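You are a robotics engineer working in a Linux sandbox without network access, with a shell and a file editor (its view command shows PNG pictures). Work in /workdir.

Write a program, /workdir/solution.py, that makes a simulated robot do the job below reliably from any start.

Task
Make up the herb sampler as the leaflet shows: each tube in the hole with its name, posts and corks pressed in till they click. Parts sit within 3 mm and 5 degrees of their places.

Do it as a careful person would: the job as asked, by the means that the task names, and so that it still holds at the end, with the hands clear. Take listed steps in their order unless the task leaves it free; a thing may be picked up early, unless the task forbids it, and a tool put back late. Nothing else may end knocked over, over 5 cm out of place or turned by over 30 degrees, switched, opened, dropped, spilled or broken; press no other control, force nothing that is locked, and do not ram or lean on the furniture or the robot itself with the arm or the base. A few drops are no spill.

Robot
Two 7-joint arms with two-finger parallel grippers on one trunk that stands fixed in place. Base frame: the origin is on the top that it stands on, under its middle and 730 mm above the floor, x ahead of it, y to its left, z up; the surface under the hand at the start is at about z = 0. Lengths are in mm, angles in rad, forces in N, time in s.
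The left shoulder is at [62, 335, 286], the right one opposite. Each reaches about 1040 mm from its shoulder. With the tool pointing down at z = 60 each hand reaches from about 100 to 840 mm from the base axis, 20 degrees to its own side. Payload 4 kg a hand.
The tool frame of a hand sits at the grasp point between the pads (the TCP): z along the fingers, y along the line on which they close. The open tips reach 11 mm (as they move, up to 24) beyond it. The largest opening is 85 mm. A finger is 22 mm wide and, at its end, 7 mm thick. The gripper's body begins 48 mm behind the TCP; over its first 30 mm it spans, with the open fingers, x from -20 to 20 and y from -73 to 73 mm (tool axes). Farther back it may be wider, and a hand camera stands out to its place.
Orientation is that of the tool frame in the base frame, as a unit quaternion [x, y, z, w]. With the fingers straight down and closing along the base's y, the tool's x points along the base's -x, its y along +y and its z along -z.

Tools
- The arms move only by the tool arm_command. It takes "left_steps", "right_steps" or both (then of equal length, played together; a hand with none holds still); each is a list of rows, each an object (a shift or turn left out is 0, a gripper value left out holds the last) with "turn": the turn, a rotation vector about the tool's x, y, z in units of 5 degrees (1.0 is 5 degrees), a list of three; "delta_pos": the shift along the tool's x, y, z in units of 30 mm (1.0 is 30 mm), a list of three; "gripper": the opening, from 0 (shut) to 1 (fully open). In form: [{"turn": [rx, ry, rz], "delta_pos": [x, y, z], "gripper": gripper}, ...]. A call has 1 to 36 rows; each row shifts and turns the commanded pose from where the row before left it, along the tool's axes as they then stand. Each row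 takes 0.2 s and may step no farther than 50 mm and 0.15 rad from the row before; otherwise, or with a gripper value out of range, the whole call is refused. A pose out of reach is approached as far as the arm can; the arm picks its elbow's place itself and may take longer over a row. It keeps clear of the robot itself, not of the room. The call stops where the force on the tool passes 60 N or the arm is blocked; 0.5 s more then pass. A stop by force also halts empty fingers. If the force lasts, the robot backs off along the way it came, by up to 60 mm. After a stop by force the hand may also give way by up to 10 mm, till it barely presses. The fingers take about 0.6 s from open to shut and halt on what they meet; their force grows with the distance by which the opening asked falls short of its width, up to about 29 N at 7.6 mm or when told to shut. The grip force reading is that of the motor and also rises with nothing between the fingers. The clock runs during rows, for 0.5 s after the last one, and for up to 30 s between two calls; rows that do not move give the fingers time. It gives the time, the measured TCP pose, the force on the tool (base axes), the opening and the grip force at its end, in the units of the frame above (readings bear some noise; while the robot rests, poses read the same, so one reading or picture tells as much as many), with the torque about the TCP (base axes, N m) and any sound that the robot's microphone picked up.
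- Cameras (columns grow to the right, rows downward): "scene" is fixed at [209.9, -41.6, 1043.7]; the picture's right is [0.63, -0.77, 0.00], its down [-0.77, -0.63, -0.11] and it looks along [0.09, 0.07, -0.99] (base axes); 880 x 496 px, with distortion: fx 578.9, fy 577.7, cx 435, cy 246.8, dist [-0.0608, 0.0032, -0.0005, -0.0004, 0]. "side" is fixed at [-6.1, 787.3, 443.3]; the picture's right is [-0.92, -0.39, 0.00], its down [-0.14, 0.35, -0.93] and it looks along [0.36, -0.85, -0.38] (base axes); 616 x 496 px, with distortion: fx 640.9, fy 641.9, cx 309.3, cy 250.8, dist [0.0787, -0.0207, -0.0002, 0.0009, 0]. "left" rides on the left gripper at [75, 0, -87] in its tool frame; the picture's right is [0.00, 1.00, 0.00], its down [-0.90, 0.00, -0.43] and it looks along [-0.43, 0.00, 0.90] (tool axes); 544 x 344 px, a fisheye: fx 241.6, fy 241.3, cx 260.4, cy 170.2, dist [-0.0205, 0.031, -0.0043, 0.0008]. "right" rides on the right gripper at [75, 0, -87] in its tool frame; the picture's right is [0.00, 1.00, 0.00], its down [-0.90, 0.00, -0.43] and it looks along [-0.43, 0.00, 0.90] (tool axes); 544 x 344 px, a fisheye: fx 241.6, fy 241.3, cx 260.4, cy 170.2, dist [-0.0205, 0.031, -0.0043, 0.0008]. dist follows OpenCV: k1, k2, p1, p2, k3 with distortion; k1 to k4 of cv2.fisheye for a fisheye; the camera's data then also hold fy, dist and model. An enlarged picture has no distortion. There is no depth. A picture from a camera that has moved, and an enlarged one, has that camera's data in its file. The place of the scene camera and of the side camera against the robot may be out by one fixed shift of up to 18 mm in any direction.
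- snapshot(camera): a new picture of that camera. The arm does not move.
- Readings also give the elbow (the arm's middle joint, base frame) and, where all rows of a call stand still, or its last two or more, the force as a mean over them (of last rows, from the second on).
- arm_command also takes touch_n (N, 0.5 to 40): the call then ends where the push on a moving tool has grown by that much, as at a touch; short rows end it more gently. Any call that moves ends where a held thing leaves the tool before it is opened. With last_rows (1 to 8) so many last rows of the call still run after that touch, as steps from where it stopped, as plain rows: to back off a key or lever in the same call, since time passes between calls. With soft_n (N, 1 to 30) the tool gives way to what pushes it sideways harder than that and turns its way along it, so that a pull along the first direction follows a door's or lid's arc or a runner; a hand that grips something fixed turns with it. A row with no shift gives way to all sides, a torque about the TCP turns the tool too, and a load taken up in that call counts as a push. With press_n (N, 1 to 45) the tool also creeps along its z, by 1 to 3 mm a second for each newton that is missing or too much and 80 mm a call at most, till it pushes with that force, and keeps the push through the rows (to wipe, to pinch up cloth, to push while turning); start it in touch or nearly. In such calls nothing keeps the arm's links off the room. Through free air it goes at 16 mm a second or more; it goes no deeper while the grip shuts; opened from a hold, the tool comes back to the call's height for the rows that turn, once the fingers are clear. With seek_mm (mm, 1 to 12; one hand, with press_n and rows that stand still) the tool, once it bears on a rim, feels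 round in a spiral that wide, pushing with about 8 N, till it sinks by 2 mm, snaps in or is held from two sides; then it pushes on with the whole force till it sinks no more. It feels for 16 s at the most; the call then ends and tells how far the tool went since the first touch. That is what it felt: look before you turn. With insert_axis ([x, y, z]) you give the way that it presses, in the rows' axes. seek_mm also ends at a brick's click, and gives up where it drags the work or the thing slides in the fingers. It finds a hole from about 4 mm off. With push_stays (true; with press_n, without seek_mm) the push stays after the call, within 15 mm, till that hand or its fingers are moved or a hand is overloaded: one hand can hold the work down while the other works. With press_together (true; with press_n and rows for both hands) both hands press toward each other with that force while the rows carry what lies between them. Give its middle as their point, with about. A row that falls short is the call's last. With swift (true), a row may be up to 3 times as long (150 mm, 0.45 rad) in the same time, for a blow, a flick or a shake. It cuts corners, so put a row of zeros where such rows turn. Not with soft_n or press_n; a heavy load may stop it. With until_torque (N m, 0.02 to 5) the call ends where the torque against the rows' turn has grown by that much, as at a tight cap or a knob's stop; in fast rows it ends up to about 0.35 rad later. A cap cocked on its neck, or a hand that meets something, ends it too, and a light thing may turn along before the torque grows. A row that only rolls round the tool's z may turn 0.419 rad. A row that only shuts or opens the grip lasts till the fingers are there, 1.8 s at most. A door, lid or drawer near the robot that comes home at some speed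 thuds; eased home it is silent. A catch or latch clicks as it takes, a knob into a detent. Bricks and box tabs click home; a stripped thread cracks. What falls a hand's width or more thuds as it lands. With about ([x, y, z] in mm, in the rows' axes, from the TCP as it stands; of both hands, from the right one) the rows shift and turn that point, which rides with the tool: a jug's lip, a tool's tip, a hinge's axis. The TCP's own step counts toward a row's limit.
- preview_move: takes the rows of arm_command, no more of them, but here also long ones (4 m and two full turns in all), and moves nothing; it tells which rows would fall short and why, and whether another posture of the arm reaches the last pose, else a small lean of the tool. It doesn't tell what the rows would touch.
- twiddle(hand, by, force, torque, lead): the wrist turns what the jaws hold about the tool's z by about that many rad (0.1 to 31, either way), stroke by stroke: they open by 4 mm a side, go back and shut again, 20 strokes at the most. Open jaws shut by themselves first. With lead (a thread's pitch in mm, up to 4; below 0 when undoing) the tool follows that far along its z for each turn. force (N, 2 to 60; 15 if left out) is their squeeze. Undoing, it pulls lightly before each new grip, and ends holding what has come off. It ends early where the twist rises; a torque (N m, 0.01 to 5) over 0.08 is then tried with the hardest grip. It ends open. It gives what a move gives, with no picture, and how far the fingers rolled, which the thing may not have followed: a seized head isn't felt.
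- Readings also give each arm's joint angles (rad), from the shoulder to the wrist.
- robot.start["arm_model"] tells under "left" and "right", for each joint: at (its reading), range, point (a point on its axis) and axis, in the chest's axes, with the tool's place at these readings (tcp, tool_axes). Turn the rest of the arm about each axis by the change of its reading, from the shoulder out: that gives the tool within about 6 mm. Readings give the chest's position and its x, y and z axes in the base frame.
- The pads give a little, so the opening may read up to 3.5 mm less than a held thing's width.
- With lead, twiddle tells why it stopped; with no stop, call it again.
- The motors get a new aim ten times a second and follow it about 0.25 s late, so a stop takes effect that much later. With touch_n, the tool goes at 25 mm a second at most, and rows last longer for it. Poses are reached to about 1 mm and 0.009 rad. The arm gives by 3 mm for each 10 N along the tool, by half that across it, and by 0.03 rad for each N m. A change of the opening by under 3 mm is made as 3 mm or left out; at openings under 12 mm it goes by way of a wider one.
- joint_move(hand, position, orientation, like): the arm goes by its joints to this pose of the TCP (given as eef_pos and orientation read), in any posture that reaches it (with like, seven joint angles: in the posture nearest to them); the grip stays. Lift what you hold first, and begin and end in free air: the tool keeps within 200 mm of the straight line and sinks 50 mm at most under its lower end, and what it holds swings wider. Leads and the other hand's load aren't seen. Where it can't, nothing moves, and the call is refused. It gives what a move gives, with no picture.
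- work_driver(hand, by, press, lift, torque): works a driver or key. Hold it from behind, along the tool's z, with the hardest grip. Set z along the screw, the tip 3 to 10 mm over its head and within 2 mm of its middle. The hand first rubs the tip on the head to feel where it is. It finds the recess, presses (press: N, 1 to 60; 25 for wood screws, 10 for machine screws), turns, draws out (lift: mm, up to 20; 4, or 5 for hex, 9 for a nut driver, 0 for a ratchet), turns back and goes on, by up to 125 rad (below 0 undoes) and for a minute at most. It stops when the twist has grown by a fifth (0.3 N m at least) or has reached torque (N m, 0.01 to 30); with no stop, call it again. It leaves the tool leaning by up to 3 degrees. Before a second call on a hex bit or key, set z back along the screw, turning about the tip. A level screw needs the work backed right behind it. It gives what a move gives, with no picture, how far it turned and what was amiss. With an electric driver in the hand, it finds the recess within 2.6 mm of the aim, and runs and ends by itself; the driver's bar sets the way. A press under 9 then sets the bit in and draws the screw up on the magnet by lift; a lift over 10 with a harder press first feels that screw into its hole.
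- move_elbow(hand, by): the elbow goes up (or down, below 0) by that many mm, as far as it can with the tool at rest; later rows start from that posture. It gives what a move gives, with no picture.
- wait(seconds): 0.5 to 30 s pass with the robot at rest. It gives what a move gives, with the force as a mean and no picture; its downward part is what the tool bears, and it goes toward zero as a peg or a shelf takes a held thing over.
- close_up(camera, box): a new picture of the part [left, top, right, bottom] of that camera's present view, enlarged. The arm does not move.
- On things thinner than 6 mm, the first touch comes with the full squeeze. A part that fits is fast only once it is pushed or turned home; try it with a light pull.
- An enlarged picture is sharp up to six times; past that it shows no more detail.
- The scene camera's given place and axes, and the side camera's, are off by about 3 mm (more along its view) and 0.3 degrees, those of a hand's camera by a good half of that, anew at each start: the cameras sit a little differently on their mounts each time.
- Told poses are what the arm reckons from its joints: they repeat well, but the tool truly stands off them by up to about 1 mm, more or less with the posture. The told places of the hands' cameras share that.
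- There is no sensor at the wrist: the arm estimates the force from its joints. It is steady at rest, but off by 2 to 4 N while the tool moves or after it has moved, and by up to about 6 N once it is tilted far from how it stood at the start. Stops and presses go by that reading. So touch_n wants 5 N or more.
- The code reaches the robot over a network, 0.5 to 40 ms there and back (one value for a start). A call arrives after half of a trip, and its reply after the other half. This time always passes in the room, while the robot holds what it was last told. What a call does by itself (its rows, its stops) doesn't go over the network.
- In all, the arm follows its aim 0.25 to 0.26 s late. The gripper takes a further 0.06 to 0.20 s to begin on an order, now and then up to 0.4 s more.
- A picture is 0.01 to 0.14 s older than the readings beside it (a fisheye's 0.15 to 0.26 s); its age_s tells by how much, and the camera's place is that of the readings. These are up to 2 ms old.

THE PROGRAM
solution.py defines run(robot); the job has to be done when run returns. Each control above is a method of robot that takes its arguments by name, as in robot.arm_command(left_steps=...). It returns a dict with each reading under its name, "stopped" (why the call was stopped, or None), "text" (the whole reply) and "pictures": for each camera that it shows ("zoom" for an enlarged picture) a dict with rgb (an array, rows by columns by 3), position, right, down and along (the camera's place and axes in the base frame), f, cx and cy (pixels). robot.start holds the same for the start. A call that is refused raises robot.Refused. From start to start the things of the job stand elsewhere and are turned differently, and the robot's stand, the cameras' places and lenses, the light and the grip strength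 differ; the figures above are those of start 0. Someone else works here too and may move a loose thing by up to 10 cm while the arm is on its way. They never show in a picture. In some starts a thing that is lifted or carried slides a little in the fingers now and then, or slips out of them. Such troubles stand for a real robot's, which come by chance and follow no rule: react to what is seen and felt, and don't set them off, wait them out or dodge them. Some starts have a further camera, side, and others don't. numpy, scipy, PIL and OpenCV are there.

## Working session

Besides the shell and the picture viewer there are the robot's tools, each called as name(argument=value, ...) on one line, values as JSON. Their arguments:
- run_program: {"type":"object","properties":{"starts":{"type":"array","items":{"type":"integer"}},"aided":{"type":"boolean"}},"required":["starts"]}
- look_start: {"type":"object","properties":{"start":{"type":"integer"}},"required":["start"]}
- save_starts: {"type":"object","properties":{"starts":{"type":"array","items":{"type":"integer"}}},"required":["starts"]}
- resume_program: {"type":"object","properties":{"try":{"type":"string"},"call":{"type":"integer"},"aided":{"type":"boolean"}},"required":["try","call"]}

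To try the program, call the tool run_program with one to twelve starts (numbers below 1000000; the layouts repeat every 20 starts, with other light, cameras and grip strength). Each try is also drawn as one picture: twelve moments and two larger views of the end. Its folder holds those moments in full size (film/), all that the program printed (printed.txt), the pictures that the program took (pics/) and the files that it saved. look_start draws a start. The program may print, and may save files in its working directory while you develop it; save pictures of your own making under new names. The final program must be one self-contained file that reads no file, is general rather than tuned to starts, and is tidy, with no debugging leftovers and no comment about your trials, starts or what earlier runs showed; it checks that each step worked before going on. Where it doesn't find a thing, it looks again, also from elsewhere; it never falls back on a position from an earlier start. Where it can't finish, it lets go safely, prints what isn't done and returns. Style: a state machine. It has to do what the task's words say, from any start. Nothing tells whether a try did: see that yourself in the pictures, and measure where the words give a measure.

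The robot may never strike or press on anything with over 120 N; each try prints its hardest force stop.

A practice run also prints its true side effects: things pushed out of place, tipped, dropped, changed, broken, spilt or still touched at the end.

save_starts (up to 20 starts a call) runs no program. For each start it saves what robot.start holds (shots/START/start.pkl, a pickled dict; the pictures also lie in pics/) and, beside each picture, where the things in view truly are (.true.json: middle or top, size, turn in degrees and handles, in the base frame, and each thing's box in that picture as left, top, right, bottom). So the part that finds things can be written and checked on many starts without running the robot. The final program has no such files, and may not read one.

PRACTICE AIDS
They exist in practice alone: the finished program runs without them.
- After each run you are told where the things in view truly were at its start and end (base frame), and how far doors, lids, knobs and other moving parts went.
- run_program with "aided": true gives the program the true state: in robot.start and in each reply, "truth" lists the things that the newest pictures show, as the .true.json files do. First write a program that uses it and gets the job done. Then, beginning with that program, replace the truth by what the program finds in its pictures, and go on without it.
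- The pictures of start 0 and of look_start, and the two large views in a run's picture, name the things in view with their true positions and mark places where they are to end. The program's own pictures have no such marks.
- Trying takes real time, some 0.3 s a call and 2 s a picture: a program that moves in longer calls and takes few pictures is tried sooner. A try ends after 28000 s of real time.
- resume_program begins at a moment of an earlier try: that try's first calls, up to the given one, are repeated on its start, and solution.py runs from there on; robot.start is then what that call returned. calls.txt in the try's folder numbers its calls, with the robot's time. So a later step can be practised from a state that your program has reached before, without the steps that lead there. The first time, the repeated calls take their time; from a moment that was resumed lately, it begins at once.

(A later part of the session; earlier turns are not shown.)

```bash
cd /workdir && cat /tmp/kbig.txt | tail -110; pgrep -fa ksim; wc -l src/*.py dev/*
```

```text
== 20 troubles 0 aside 7 jm 2 t 625 cpu 45 maxcost 21 worst 40 left [373. 422. 300.] [55.  0.] [ 85. 338. 706.]
== 21 troubles 0 aside 2 jm 1 t 441 cpu 31 maxcost 23 worst 40 left [373. 421. 300.] [55.  0.] [ 86. 338. 706.]
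== 22 troubles 0 aside 3 jm 1 t 479 cpu 26 maxcost 20 worst 34 right [371.  34.  40.] [-30.  45.] [ 386. -174.  502.]
== 23 troubles 0 aside 3 jm 1 t 481 cpu 29 maxcost 19 worst 40 left [372. 423. 300.] [54.  0.] [ 85. 338. 706.]
== 24 troubles 0 aside 4 jm 1 t 473 cpu 32 maxcost 20 worst 32 right [371.  34.  40.] [-30.  45.] [ 392. -186.  501.]
== 25 troubles 0 aside 5 jm 1 t 487 cpu 31 maxcost 18 worst 30 right [371.  34.  40.] [-30.  45.] [ 393. -188.  500.]
== 26 troubles 0 aside 7 jm 1 t 623 cpu 38 maxcost 22 worst 33 right [288. -83.  72.] [-195.  -52.] [ 407. -284.  520.]
== 27 troubles 0 aside 5 jm 1 t 543 cpu 34 maxcost 20 worst 32 right [289. -78.  62.] [-180.  -52.] [ 385. -183.  509.]
== 28 troubles 0 aside 4 jm 2 t 533 cpu 33 maxcost 22 worst 26 right [220. 208. 300.] [ 0. -0.] [143. -96. 626.]
== 29 troubles 0 aside 7 jm 2 t 578 cpu 32 maxcost 18 worst 16 left [ 308. -130.  330.] [-173.   38.] [ 81. 146. 663.]
== 30 troubles 0 aside 8 jm 1 t 644 cpu 46 maxcost 20 worst 36 right [ 420. -366.   27.] [-120.  -45.] [ 373. -172.  518.]
== 31 troubles 0 aside 7 jm 1 t 580 cpu 40 maxcost 22 worst 40 left [374. 420. 300.] [55.  0.] [ 86. 338. 706.]
== 32 troubles 0 aside 5 jm 1 t 468 cpu 26 maxcost 22 worst 40 left [374. 420. 300.] [55.  0.] [ 86. 338. 706.]
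== 33 troubles 0 aside 7 jm 1 t 620 cpu 50 maxcost 22 worst 33 left [430. 348.  79.] [-240.  -45.] [371. 235. 553.]
== 34 troubles 0 aside 6 jm 1 t 572 cpu 55 maxcost 20 worst 40 left [373. 422. 300.] [55.  0.] [ 85. 338. 706.]
== 35 troubles 0 aside 4 jm 1 t 486 cpu 40 maxcost 20 worst 40 left [372. 423. 300.] [54.  0.] [ 85. 338. 706.]
== 36 troubles 0 aside 1 jm 2 t 455 cpu 24 maxcost 21 worst 40 left [368. 422. 300.] [55.  0.] [ 81. 338. 706.]
== 37 troubles 0 aside 4 jm 2 t 494 cpu 31 maxcost 20 worst 33 right [ 433. -313.   28.] [66. 38.] [ 359. -184.  544.]
== 38 troubles 0 aside 6 jm 1 t 553 cpu 40 maxcost 19 worst 40 left [372. 423. 300.] [54.  0.] [ 85. 338. 706.]
== 39 troubles 0 aside 4 jm 2 t 517 cpu 31 maxcost 21 worst 39 right [288. -83.  72.] [-195.  -52.] [ 396. -255.  528.]
== 40 troubles 0 aside 5 jm 1 t 536 cpu 33 maxcost 20 worst 37 left [430. 298.  79.] [-240.  -45.] [367. 203. 544.]
== 41 troubles 0 aside 3 jm 1 t 449 cpu 24 maxcost 18 worst 40 left [373. 421. 300.] [55.  0.] [ 86. 338. 706.]
== 42 troubles 0 aside 2 jm 1 t 459 cpu 23 maxcost 20 worst 34 right [371.  34.  40.] [-30.  45.] [ 387. -177.  501.]
== 43 troubles 0 aside 0 jm 1 t 366 cpu 16 maxcost 10 worst 40 left [372. 423. 300.] [54.  0.] [ 85. 338. 706.]
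== 44 troubles 0 aside 3 jm 1 t 498 cpu 24 maxcost 19 worst 32 right [371.  34.  40.] [-30.  45.] [ 424. -250.  482.]
== 45 troubles 0 aside 5 jm 1 t 494 cpu 55 maxcost 22 worst 30 right [371.  34.  40.] [-30.  45.] [ 391. -184.  501.]
== 46 troubles 0 aside 2 jm 1 t 417 cpu 21 maxcost 19 worst 40 left [373. 422. 300.] [55.  0.] [ 85. 338. 706.]
== 47 troubles 0 aside 5 jm 1 t 517 cpu 36 maxcost 20 worst 40 left [373. 422. 300.] [55.  0.] [ 85. 338. 706.]
== 48 troubles 0 aside 4 jm 2 t 503 cpu 29 maxcost 20 worst 37 right [220. 208. 225.] [ 0. -0.] [153. -88. 617.]
== 49 troubles 0 aside 1 jm 1 t 416 cpu 27 maxcost 19 worst 40 left [374. 420. 300.] [55.  0.] [ 86. 338. 706.]
== 50 troubles 0 aside 4 jm 1 t 481 cpu 41 maxcost 20 worst 40 left [373. 422. 300.] [55.  0.] [ 85. 338. 706.]
== 51 troubles 0 aside 7 jm 1 t 533 cpu 49 maxcost 20 worst 34 right [ 379. -414.   69.] [-135.  -45.] [ 376. -278.  559.]
choose: there is no way to grasp a post
choose: there is no way to grasp a post
choose: there is no way to grasp a post
choose: there is no way to grasp a post
choose: there is no way to grasp a post
choose: there is no way to grasp a post
choose: there is no way to grasp a post
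choose: there is no way to grasp a post
Not done: 1 of 2 posts not in place.
Not done: 1 of 1 rails not in place.
Not done: 5 of 5 tubes not in place.
Not done: 5 of 5 corks not in place.
== 52 troubles 8 aside 2 jm 1 t 163 cpu 14 maxcost 20 worst 40 left [374. 420. 300.] [55.  0.] [ 86. 338. 706.]
== 53 troubles 0 aside 3 jm 2 t 481 cpu 28 maxcost 21 worst 33 left [430. 348.  79.] [-240.  -45.] [373. 240. 552.]
== 54 troubles 0 aside 6 jm 1 t 512 cpu 30 maxcost 20 worst 40 left [373. 422. 300.] [55.  0.] [ 85. 338. 706.]
== 55 troubles 0 aside 6 jm 1 t 582 cpu 50 maxcost 20 worst 40 left [372. 423. 300.] [54.  0.] [ 85. 338. 706.]
== 56 troubles 0 aside 3 jm 2 t 500 cpu 32 maxcost 20 worst 33 left [ 298. -130.  264.] [-172.   38.] [ 77. 120. 650.]
== 57 troubles 0 aside 5 jm 2 t 549 cpu 39 maxcost 20 worst 40 left [368. 422. 300.] [55.  0.] [ 81. 338. 706.]
== 58 troubles 0 aside 7 jm 1 t 620 cpu 52 maxcost 19 worst 36 left [371. -24.  40.] [30. 45.] [397. 200. 502.]
== 59 troubles 0 aside 5 jm 1 t 537 cpu 37 maxcost 20 worst 25 right [ 490. -318.   28.] [74. 38.] [ 364. -169.  528.]
== 60 troubles 0 aside 1 jm 1 t 458 cpu 26 maxcost 20 worst 37 left [430. 298.  79.] [-240.  -45.] [371. 210. 543.]
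== 61 troubles 0 aside 4 jm 2 t 466 cpu 40 maxcost 19 worst 40 left [373. 421. 300.] [55.  0.] [ 86. 338. 706.]
== 62 troubles 0 aside 4 jm 1 t 510 cpu 33 maxcost 24 worst 34 right [371.  34.  40.] [-30.  45.] [ 411. -225.  492.]
== 63 troubles 0 aside 5 jm 1 t 522 cpu 39 maxcost 19 worst 40 left [372. 423. 300.] [54.  0.] [ 85. 338. 706.]
== 64 troubles 0 aside 4 jm 1 t 502 cpu 40 maxcost 19 worst 32 right [371.  34.  40.] [-30.  45.] [ 388. -177.  501.]
== 65 troubles 0 aside 5 jm 1 t 557 cpu 48 maxcost 20 worst 30 right [371.  34.  40.] [-30.  45.] [ 386. -175.  502.]
== 66 troubles 0 aside 6 jm 1 t 536 cpu 42 maxcost 20 worst 33 left [288. 153.  72.] [-195.  -52.] [383. 200. 522.]
== 67 troubles 0 aside 5 jm 1 t 509 cpu 34 maxcost 20 worst 31 right [ 434. -238.   38.] [52. 38.] [ 353. -139.  521.]
== 68 troubles 0 aside 7 jm 2 t 625 cpu 47 maxcost 20 worst 40 left [367. 423. 300.] [54.  0.] [ 80. 338. 706.]
== 69 troubles 0 aside 6 jm 2 t 565 cpu 35 maxcost 21 worst 40 left [374. 420. 300.] [55.  0.] [ 86. 338. 706.]
== 70 troubles 0 aside 5 jm 1 t 561 cpu 42 maxcost 20 worst 40 left [373. 422. 300.] [55.  0.] [ 85. 338. 706.]
== 71 troubles 0 aside 3 jm 1 t 463 cpu 30 maxcost 20 worst 40 left [374. 420. 300.] [55.  0.] [ 86. 338. 706.]
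== 72 troubles 0 aside 9 jm 1 t 695 cpu 54 maxcost 20 worst 33 right [ 440. -142.   79.] [-240.  -45.] [ 378. -372.  558.]
== 73 troubles 0 aside 4 jm 1 t 555 cpu 40 maxcost 21 worst 23 left [322. -99. 300.] [-158.   38.] [ 98. 122. 650.]
== 74 troubles 0 aside 1 jm 1 t 426 cpu 24 maxcost 20 worst 40 left [ 356. -236.   79.] [30. 45.] [377.  98. 438.]
== 75 troubles 0 aside 6 jm 1 t 585 cpu 39 maxcost 20 worst 28 right [ 450. -334.  155.] [-54.  38.] [ 306. -502.  581.]
== 76 troubles 0 aside 3 jm 3 t 453 cpu 22 maxcost 19 worst 40 left [368. 422. 300.] [55.  0.] [ 81. 338. 706.]
== 77 troubles 0 aside 11 jm 3 t 745 cpu 63 maxcost 21 worst 13 left [ 288. -152.  147.] [-219.   38.] [-51.  87. 611.]
== 78 troubles 0 aside 5 jm 1 t 547 cpu 44 maxcost 19 worst 40 left [372. 423. 300.] [54.  0.] [ 85. 338. 706.]
== 79 troubles 0 aside 6 jm 2 t 559 cpu 42 maxcost 22 worst 39 right [288. -83.  72.] [-195.  -52.] [ 392. -246.  530.]
   277 src/a_geometry.py
   240 src/b_vision.py
   457 src/c_arm.py
   166 src/d_survey.py
   185 src/e_plan.py
   489 src/f_job.py
    11 dev/arms.py
     2 dev/build.sh
    45 dev/collect.py
    14 dev/collect2.py
    83 dev/debug.py
    53 dev/dv.py
    26 dev/e1.py
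    19 dev/e2.py
    58 dev/kin.py
     2 dev/ks.sh
   120 dev/ksim.py
     3 dev/last.sh
    56 dev/lib.py
    29 dev/meas.py
     1 dev/model.py
    16 dev/rp.py
    13 dev/t1.py
    21 dev/t10.py
    21 dev/t11.py
    24 dev/t12.py
     8 dev/t13.py
     9 dev/t14.py
    16 dev/t15.py
    18 dev/t16.py
     8 dev/t17.py
    19 dev/t18.py
    11 dev/t2.py
    10 dev/t3.py
    18 dev/t4.py
    21 dev/t5.py
    15 dev/t6.py
    25 dev/t7.py
     6 dev/t8.py
    16 dev/t9.py
    18 dev/tools.py
     3 dev/vv.sh
  2652 total
```

```bash
cd /workdir && cat src/a_geometry.py src/e_plan.py
```

```text
"""Make up the herb sampler in the leaflet's order: posts, rail, tubes, corks.

The parts are found and measured by matching their outlines in enlarged pictures. A planner
picks the hand, the grasp and the way, and puts a part down to take it anew where one grasp
can't bring it into its place. The class Job at the end is the state machine.
Lengths are in mm; angles are in degrees unless they are joint angles or rotation vectors.
"""
import itertools
from dataclasses import dataclass, replace

import cv2
import numpy as np
from scipy.optimize import least_squares, linear_sum_assignment
from scipy.spatial.transform import Rotation

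X, Y, UP = np.eye(3)


class Trouble(Exception):
    """A step did not work."""


# ---------------------------------------------------------------- geometry

def norm(v):
    return np.linalg.norm(v, axis=-1)


def unit(v):
    v = np.asarray(v, float)
    return v / np.maximum(norm(v), 1e-9)[..., None]


def ramp(x):
    """A cost that sets in softly above zero."""
    return np.maximum(x, 0) ** 2


def rotation(vector):
    return cv2.Rodrigues(np.asarray(vector, float))[0]


def rotation_vector(R):
    return Rotation.from_matrix(R).as_rotvec()


def heading(yaw):
    return np.array([np.cos(np.radians(yaw)), np.sin(np.radians(yaw)), 0.0])


def azimuth(v):
    return np.degrees(np.arctan2(v[1], v[0]))


def wrap(angle):
    return (angle + 180) % 360 - 180


def leaning(yaw, pitch=0.0):
    """Axes whose z leans from the vertical toward the heading yaw."""
    return rotation(np.radians(yaw) * UP) @ rotation([0, np.radians(pitch), 0])


class Pose:
    """A place p with axes R."""

    def __init__(self, p=(0, 0, 0), R=np.eye(3)):
        self.p, self.R = np.array(p, float), R

    def __matmul__(self, other):
        return Pose(self.world(other.p), self.R @ other.R)

    def world(self, points):
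        return np.asarray(points) @ self.R.T + self.p

    def local(self, points):
        return (points - self.p) @ self.R

    def inverse(self):
        return Pose(-self.p @ self.R, self.R.T)

    def moved(self, shift, turn=(0, 0, 0)):
        """Shifted, and turned about its own place, in the outer axes."""
        return Pose(self.p + shift, rotation(turn) @ self.R)

    def apart(self, other):
        return norm(self.p - other.p), np.degrees(norm(rotation_vector(self.R.T @ other.R)))

    @property
    def axis(self):
        return self.R[:, 2]


# ---------------------------------------------------------------- shapes

def circle(centre, radius, step):
    """Points and tangents of a level circle."""
    angle = np.linspace(0, 2 * np.pi, 2 * max(5, round(np.pi * radius / step)), endpoint=False)
    out = np.c_[np.cos(angle), np.sin(angle), 0 * angle]
    return np.asarray(centre) + radius * out, np.c_[-out[:, 1], out[:, 0], out[:, 2]]


def line(a, b, step):
    a, b = np.asarray(a, float), np.asarray(b, float)
    count = max(1, round(norm(b - a) / step))
    return a + np.outer((np.arange(count) + 0.5) / count, b - a), np.tile(unit(b - a), (count, 1))


def edge_rows(points, tangents, weight):
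    """Outline samples as rows of place, tangent and weight."""
    return np.c_[points, tangents, np.broadcast_to(weight, len(points))]


class Turned:
    """A solid of revolution: its profile of (radius, height) from bottom to top, and circles
    (radius, height) that show on its top."""

    def __init__(self, name, profile, marks=()):
        self.name, self.profile, self.marks = name, np.array(profile, float), marks
        self.radius, self.top = self.profile.max(0)
        self.size = np.hypot(self.radius, self.top)
        self.sides = np.diff(self.profile, axis=0)
        self.normals = unit(self.sides[:, ::-1] * [1, -1])
        heights = np.linspace(-1, 1, 2 + int(self.top / 4)) * (self.top - 5)
        self.balls = np.c_[np.outer(heights, UP), self.radius_at(heights)]

    def height(self, pitch):
        """How high its middle is when it rests with its axis leaning by pitch."""
        return (self.profile @ [abs(np.sin(np.radians(pitch))), -np.cos(np.radians(pitch))]).max()

    def radius_at(self, z):
        return np.interp(z, self.profile[:, 1], self.profile[:, 0], left=-1, right=-1)

    def distance(self, points):
        r, z = np.hypot(points[..., 0], points[..., 1]), points[..., 2]
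        offset = np.stack([r, z], -1)[..., None, :] - self.profile[:-1]
        share = np.clip((offset * self.sides).sum(-1) / (self.sides ** 2).sum(-1), 0, 1)
        gap = norm(offset - share[..., None] * self.sides).min(-1)
        return np.where(r < self.radius_at(z), -gap, gap)

    def flanks(self, eye, low, high, step):
        """The two lines along which the eye grazes the side between two profile points."""
        nr, nz = unit([high[1] - low[1], low[0] - high[0]])
        cosine = (nr * low[0] + nz * (low[1] - eye[2])) / (nr * norm(eye[:2]) + 1e-9)
        for sign in (-1, 1) if abs(cosine) < 1 else ():
            out = heading(azimuth(eye) + sign * np.degrees(np.arccos(cosine)))
            yield line(low[0] * out + low[1] * UP, high[0] * out + high[1] * UP, step)

    def outline(self, eye, step):
        rows = [edge_rows(*circle(z * UP, r, step), 0.7) for r, z in self.marks]
        for k, (r, z) in enumerate(self.profile[1:-1]):
            points, tangents = circle(z * UP, r, step)
            sight = unit(eye - points)
            sight = np.c_[(sight[:, :2] * points[:, :2]).sum(1) / r, sight[:, 2]]
            below, above = (sight @ self.normals[k:k + 2].T > 0).T
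            crease = 0.5 * (1 - self.normals[k] @ self.normals[k + 1])
            rows.append(edge_rows(points, tangents, (below ^ above) + crease * (below & above)))
        for low, high in zip(self.profile, self.profile[1:]):
            if high[1] - low[1] > 2:
                rows += [edge_rows(*flank, 1) for flank in self.flanks(eye, low, high, step)]
        rows = np.vstack(rows)
        rows = rows[rows[:, 6] > 0]
        rays = rows[:, :3] + np.geomspace(0.7, 2 * self.size, 14)[:, None, None] * unit(
            eye - rows[:, :3])
        inside = np.hypot(rays[..., 0], rays[..., 1]) < self.radius_at(rays[..., 2]) - 0.1
        return rows[~inside.any(0)]


class Tube(Turned):
    """A glass tube; what shows best is its coloured band and the herbs in it."""
    BAND, BAND_RADIUS, HERBS, HERB_RADIUS = (17.0, 37.0), 12.7, 37.3, 10.8

    def __init__(self):
        super().__init__('tube', [(0, -57.5), (12.5, -57.5), (12.5, 57.5), (0, 57.5)])

    def outline(self, eye, step):
        r, band, rows = self.radius, self.BAND_RADIUS, []
        for radius, z, weight, all_round in (
                (band, self.BAND[0], 1, False), (band, self.BAND[1], 1, False),
                (self.HERB_RADIUS, self.HERBS, 1, eye[2] > self.HERBS),
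                (r, self.top, 0.4, True), (r, -self.top, 0.3, False)):
            points, tangents = circle(z * UP, radius, step)
            front = ((eye - points)[:, :2] * points[:, :2]).sum(1) > 0
            rows.append(edge_rows(points, tangents, weight)[front | all_round])
        levels = (-self.top, *self.BAND, self.top)
        for low, high, radius, weight in zip(levels, levels[1:], (r, band, r), (0.4, 1, 0.4)):
            rows += [edge_rows(*flank, weight)
                     for flank in self.flanks(eye, (radius, low), (radius, high), step)]
        return np.vstack(rows)

    def colour_spots(self, eye):
        """Places on the band that face the eye."""
        return np.array([self.radius * heading(azimuth(eye) + turn) + z * UP
                         for turn in range(-50, 51, 10)
                         for z in np.linspace(self.BAND[0] + 3, self.BAND[1] - 3, 5)])


class Plate:
    """A flat box, with circles (x, y, height over the top, radius) that show on it."""

    def __init__(self, name, size, marks=(), corner=0.0):
        self.name, self.half, self.marks, self.corner = name, np.array(size) / 2, marks, corner
        self.radius, self.top, self.size = self.half[1], self.half[2], norm(self.half)
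        ball = max(self.top, self.radius / 5)
        spread = [np.linspace(ball - h, h - ball, 1 + int(h / ball)) for h in self.half[:2]]
        self.balls = np.array([(x, y, 0, ball) for x, y in itertools.product(*spread)])

    def height(self, pitch):
        return self.top

    def distance(self, points):
        out = np.abs(points) - self.half
        return norm(np.maximum(out, 0)) + np.minimum(out.max(-1), 0)

    def outline(self, eye, step):
        top = np.copysign(self.top, eye[2]) * UP
        rows = [edge_rows(*circle(top + place, r, min(step, r / 2)), 1) for *place, r in self.marks]
        for k, sign in itertools.product((0, 1), (-1, 1)):
            middle = sign * self.half[k] * np.eye(3)[k]
            reach = (self.half[1 - k] - self.corner) * np.eye(3)[1 - k]
            points, tangents = line(middle - reach, middle + reach, 1.5 * step)
            shows = sign * eye[k] - self.half[k] > 0.1 * abs(eye[2])
            rows.append(edge_rows(points + top, tangents, 0.5 if shows else 1))
            if shows:
                rows.append(edge_rows(points - top, tangents, 0.5))
        return np.vstack(rows)


TUBE_HOLES = (-84, -42, 0, 42, 84)
POST_HOLES = (-118, 118)
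LABEL_ROW = -24
CUP_PLACES = ((200, 0), (260, 0), (200, 70), (260, 70), (320, 70))
RING_PLACES = ((-200, -70), (-260, -70))
BOARD = Plate('board', (720, 240, 10), [(*place, 28, 19.5) for place in CUP_PLACES] +
              [(*place, 10, r) for place in RING_PLACES for r in (5.75, 11.5)])
BASE = Plate('base', (270, 64, 22),
             [(x, 0, 0, 13.3) for x in TUBE_HOLES] + [(x, 0, 0, 5.2) for x in POST_HOLES], 4)
RAIL = Plate('rail', (270, 42, 12),
             [(x, 0, 0, 13.3) for x in TUBE_HOLES] + [(x, 0, 0, 5.7) for x in POST_HOLES], 4)
LEAFLET = Plate('leaflet', (420, 300, 2))
POST = Turned('post', [(0, -35), (3.8, -35), (5, -33.8), (5, -24), (9, -24), (9, 24), (5, 24),
                       (5, 33.8), (3.8, 35), (0, 35)])
CORK = Turned('cork', [(0, -13), (8.2, -13), (10, -11), (10, -0.5), (13.94, -0.5), (13.94, 11),
                       (12.5, 13), (0, 13)])
TUBE = Tube()
CUP = Turned('cup', [(0, -14), (19.5, -14), (19.5, 14), (0, 14)], [(13.5, 14)])
RING = Turned('ring', [(0, -5), (11.5, -5), (11.5, 5), (0, 5)], [(5.75, 5)])
BOARD_TOP = 2 * BOARD.top

# The parts in the leaflet's order, with their middles (x, z) in the axes of the base.
SEATS = {POST: [(x, 35.0) for x in POST_HOLES], RAIL: [(0, 65.0)],
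         TUBE: [(x, 57.0) for x in TUBE_HOLES], CORK: [(x, 115.5) for x in TUBE_HOLES]}


@dataclass(eq=False)
class Thing:
    shape: object
    pose: Pose
    score: float = 0.0          # how well its outline matched when last seen
    hues: object = None         # of a tube: how far its colour is from that of each label
    herb: int = None            # of a tube: the number of the label that it belongs to
    top_known: bool = True      # of a post: whether its axis is known to point to its top
    seat: int = None            # the number of the place in the rack where it is
    done: bool = False

    def at(self, pose):
        return replace(self, pose=pose)

    def distance(self, points):
        return self.shape.distance(self.pose.local(points))

    def balls(self):
        return np.c_[self.pose.world(self.shape.balls[:, :3]), self.shape.balls[:, 3]]

    def outline(self, eye, step):
        rows = self.shape.outline(self.pose.local(eye), step)
        return self.pose.world(rows[:, :3]), rows[:, 3:6] @ self.pose.R.T, rows[:, 6]


# ---------------------------------------------------------------- planning grasps

@dataclass
class Handling:
    """How a kind of part is gripped and put in."""
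    width: float        # between the pads
    depth: float        # how far the fingertips go past the point that is gripped
    points: tuple       # the points along the part that may be gripped, the best first
    most_tilt: float    # of the tool, when it puts the part into its seat
    pitches: tuple      # how it may be put down on the way: upright or lying
    sink: float         # how far it goes into its seat
    slack: float        # how far short of its seat it may stop and still be in
    push: float         # N, on the way in
    outlook: tuple      # how far above and beside its seat it waits while the camera aims


HANDLING = {POST: Handling(18, 8, (6, 14, -4, -14), 56, (90, -90), 11, 4, 10, (75, 0)),
            RAIL: Handling(42, 4, (0, 21, -21, 42, -42), 20, (), 11, 2.8, 8, (40, 75)),
            TUBE: Handling(25, 12, (38, 47), 56, (0, 90, -90), 71.5, 4, 8, (95, 0)),
            CORK: Handling(28, 6, (5.3,), 20, (0, 90, -90), 12.5, 6, 8, (45, 0))}
TILTS = (0, 15, -15, 30, 38, 45, 52, -45)
WIDE_GAP = 14.0
# Ways to find room for the fingers: how much wider than the part they open, how high their tips
# stay over the ground (the last clears a ring or the board's edge), their least gap, the cost.
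FINGER_ROOM = ((WIDE_GAP, 2, 1.5, 0), (7, 2, 1.5, 2), (WIDE_GAP, 10.7, 0, 4))
HOVER = 60.0
DETOUR_COST = {None: 0, 0: 7, 90: 14, -90: 14}


@dataclass
class Grasp:
    cost: float
    arm: Arm
    thing: Thing
    tool: Pose
    load: Thing
    opening: float

    def back(self, distance):
        return self.tool @ Pose(-distance * UP)


@dataclass
class Placing:
    cost: float
    target: Pose
    seat: int


def grip_on(thing, yaw, tilt, along, lift=2.0):
    """The tool pose that grips a thing at a point along it, and the thing as it is then held."""
    shape, handling, axes = thing.shape, HANDLING[thing.shape], tool_axes(yaw, tilt)
    pitch = np.degrees(np.arctan2(thing.pose.axis @ heading(yaw), thing.pose.axis[2]))
    part = Pose(thing.pose.p, leaning(yaw, pitch if thing.top_known else pitch % 180))
    depth = 0.5 if shape is POST and abs(pitch) > 135 else handling.depth   # to lay it down flat
    tips = part.world(along * (X if shape is RAIL else UP)) + depth * axes[:, 2]
    ground = part.p[2] - shape.height(pitch)
    tips[2] = max(tips[2], ground + lift + 11 * abs(np.sin(np.radians(tilt))))
    tool = Pose(tips - fingertip(handling.width) * axes[:, 2], axes)
    return tool, thing.at(tool.inverse() @ part)


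def tilt_cost(tilt):
    return 0.6 * (tilt / 45) ** 2 + 1.0 * (tilt < -20)


class Planner:
    """Chooses grasps, and the places where they bring a part."""

    def __init__(self, room):
        self.room = room

    def best_grasp(self, things):
        """The grasp that brings one of the things into its seat, or nearer to that."""
        options = [(grasp.cost + DETOUR_COST[pitch], pitch, grasp)
                   for arm, thing in itertools.product(self.room.arms, things)
                   for grasp in self.grasps(arm, thing)
                   for pitch in self.ends(grasp.load, thing)]
        best, found = None, 0
        for cost, pitch, grasp in sorted(options, key=lambda option: option[0]):
            if found == 8 or best and cost >= best.cost:
                break
            placing = self.placing(grasp.arm, grasp.load, pitch, grasp.thing)
            if placing:
                found += 1
                if not best or cost + placing.cost < best.cost:
                    best = replace(grasp, cost=cost + placing.cost)
        return best

    def clearing(self, things):
        """The grasp that takes away the nearest cork that may be in the way of the things."""
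        gaps = {cork: min(thing.distance(cork.pose.p) for thing in things)
                for cork in self.room.all(CORK) if cork.seat is None and cork not in things}
        grasps = (self.best_grasp([cork]) for cork in sorted(gaps, key=gaps.get) if gaps[cork] < 70)
        return next(filter(None, grasps), None)

    def best_placing(self, arm, aside):
        """Where to bring the part that an arm holds; aside rules out its seats."""
        for pitch in self.ends(arm.load):
            placing = not (aside and pitch is None) and self.placing(arm, arm.load, pitch)
            if placing:
                return placing
        return None

    def grasps(self, arm, thing):
        """For each way of holding a thing, the handiest grasp that is clear."""
        handling = HANDLING[thing.shape]
        lengthwise = thing.pose.R[:, 0] if thing.shape is RAIL else thing.pose.axis
        sides = ([range(0, 360, 15)] if abs(lengthwise[2]) > 0.97 else
                 [[azimuth(lengthwise)], [azimuth(lengthwise) + 180]])
        ways = itertools.product(sides, (0,) if thing.shape is RAIL else TILTS,
                                 enumerate(handling.points))
        for yaws, tilt, (rank, along) in ways:
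            guess = 0 if thing.top_known else 3 * (heading(yaws[0]) @ thing.pose.axis < 0)
            for gap, lift, least_gap, extra in FINGER_ROOM[:2 if tilt else 3]:
                tools, loads = zip(*(grip_on(thing, yaw, tilt, along, lift) for yaw in yaws))
                costs = arm.costs(tools, handling.width + gap, [thing], HOVER, 0, least_gap)
                costs += extra + guess + 0.3 * rank + tilt_cost(tilt) + 0.15 * arm.effort(tools)
                k = np.argmin(costs)
                if np.isfinite(costs[k]):
                    yield Grasp(costs[k], arm, thing, tools[k], loads[k], handling.width + gap)
                    break

    def ends(self, load, thing=None):
        """How a held part can be put down: in a seat (None), or elsewhere at some pitch."""
        handling = HANDLING[load.shape]

        def tilt(pitch):
            return abs(tool_angles(leaning(0, pitch) @ load.pose.R.T)[1])
        seats = [None] if self.seats(load, thing) and tilt(0) < handling.most_tilt else []
        return seats + [pitch for pitch in handling.pitches if tilt(pitch) < 58]

    def seats(self, load, thing):
        return [number for number in self.room.free_seats(load.shape, thing)
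                if load.shape is not TUBE or number == load.herb]

    def placing(self, arm, load, pitch, thing=None):
        """The handiest way to put a load into a seat, or down elsewhere at a pitch."""
        shape, opening = load.shape, HANDLING[load.shape].width + WIDE_GAP
        if pitch is None:
            options = [Placing(0, self.room.seat(shape, number) @ Pose(R=leaning(yaw)), number)
                       for number in self.seats(load, thing)
                       for yaw in range(0, 360, 180 if shape is RAIL else 15)]
            onward = 0
        else:
            options, onward = self.spare_places(shape, pitch, thing)
        if not options:
            return None
        tools = [option.target @ load.pose.inverse() for option in options]
        costs = (arm.costs(tools, opening, [thing], lowest=-3) + onward +
                 tilt_cost(tool_angles(tools[0].R)[1]) + 0.1 * arm.effort(tools))
        k = np.argmin(costs)
        return replace(options[k], cost=costs[k]) if np.isfinite(costs[k]) else None

    def spare_places(self, shape, pitch, thing):
        """Ways to put a part down, and how handy it is to take it up from there."""
        handling = HANDLING[shape]
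        options = [Placing(cost, Pose(spot + shape.height(pitch) * UP, leaning(yaw, pitch)), None)
                   for spot, cost in self.free_spots(shape, thing) for yaw in range(0, 360, 30)]
        costs = []
        for turn, tilt in ((0, 45), (180, -45)) if options and pitch else ():
            tools = [grip_on(Thing(shape, option.target), azimuth(option.target.axis) + turn, tilt,
                             handling.points[0])[0] for option in options]
            costs += [arm.costs(tools, handling.width + WIDE_GAP, [thing], HOVER) + tilt_cost(tilt)
                      for arm in self.room.arms]
        return options, np.min(costs or [0], axis=0).clip(0, 20) + [o.cost for o in options]

    def free_spots(self, shape, thing):
        """Places with room around them, and their costs: on the board and roomy is best."""
        room = self.room
        spots = room.board.pose.world(list(itertools.product(
            range(-460, 341, 10), range(-170, 121, 10), [0])))
        inside = room.inside(spots)
        spots[:, 2] = BOARD_TOP * (inside > 0)
        balls = np.c_[spots + 10 * UP, np.full(len(spots), shape.size)][:, None]
        gaps = np.minimum(room.clearance(balls, [thing]), abs(inside) - shape.size + 15)
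        costs = 3 * ramp(1 - gaps / 40) + (inside < 0) + norm(spots - room.base.pose.p) / 400
        free, chosen = gaps > 12, []
        while free.any() and len(chosen) < 20:
            k = np.argmin(np.where(free, costs, np.inf))
            chosen.append((spots[k], costs[k]))
            free &= norm(spots - spots[k]) > 55
        return chosen
```

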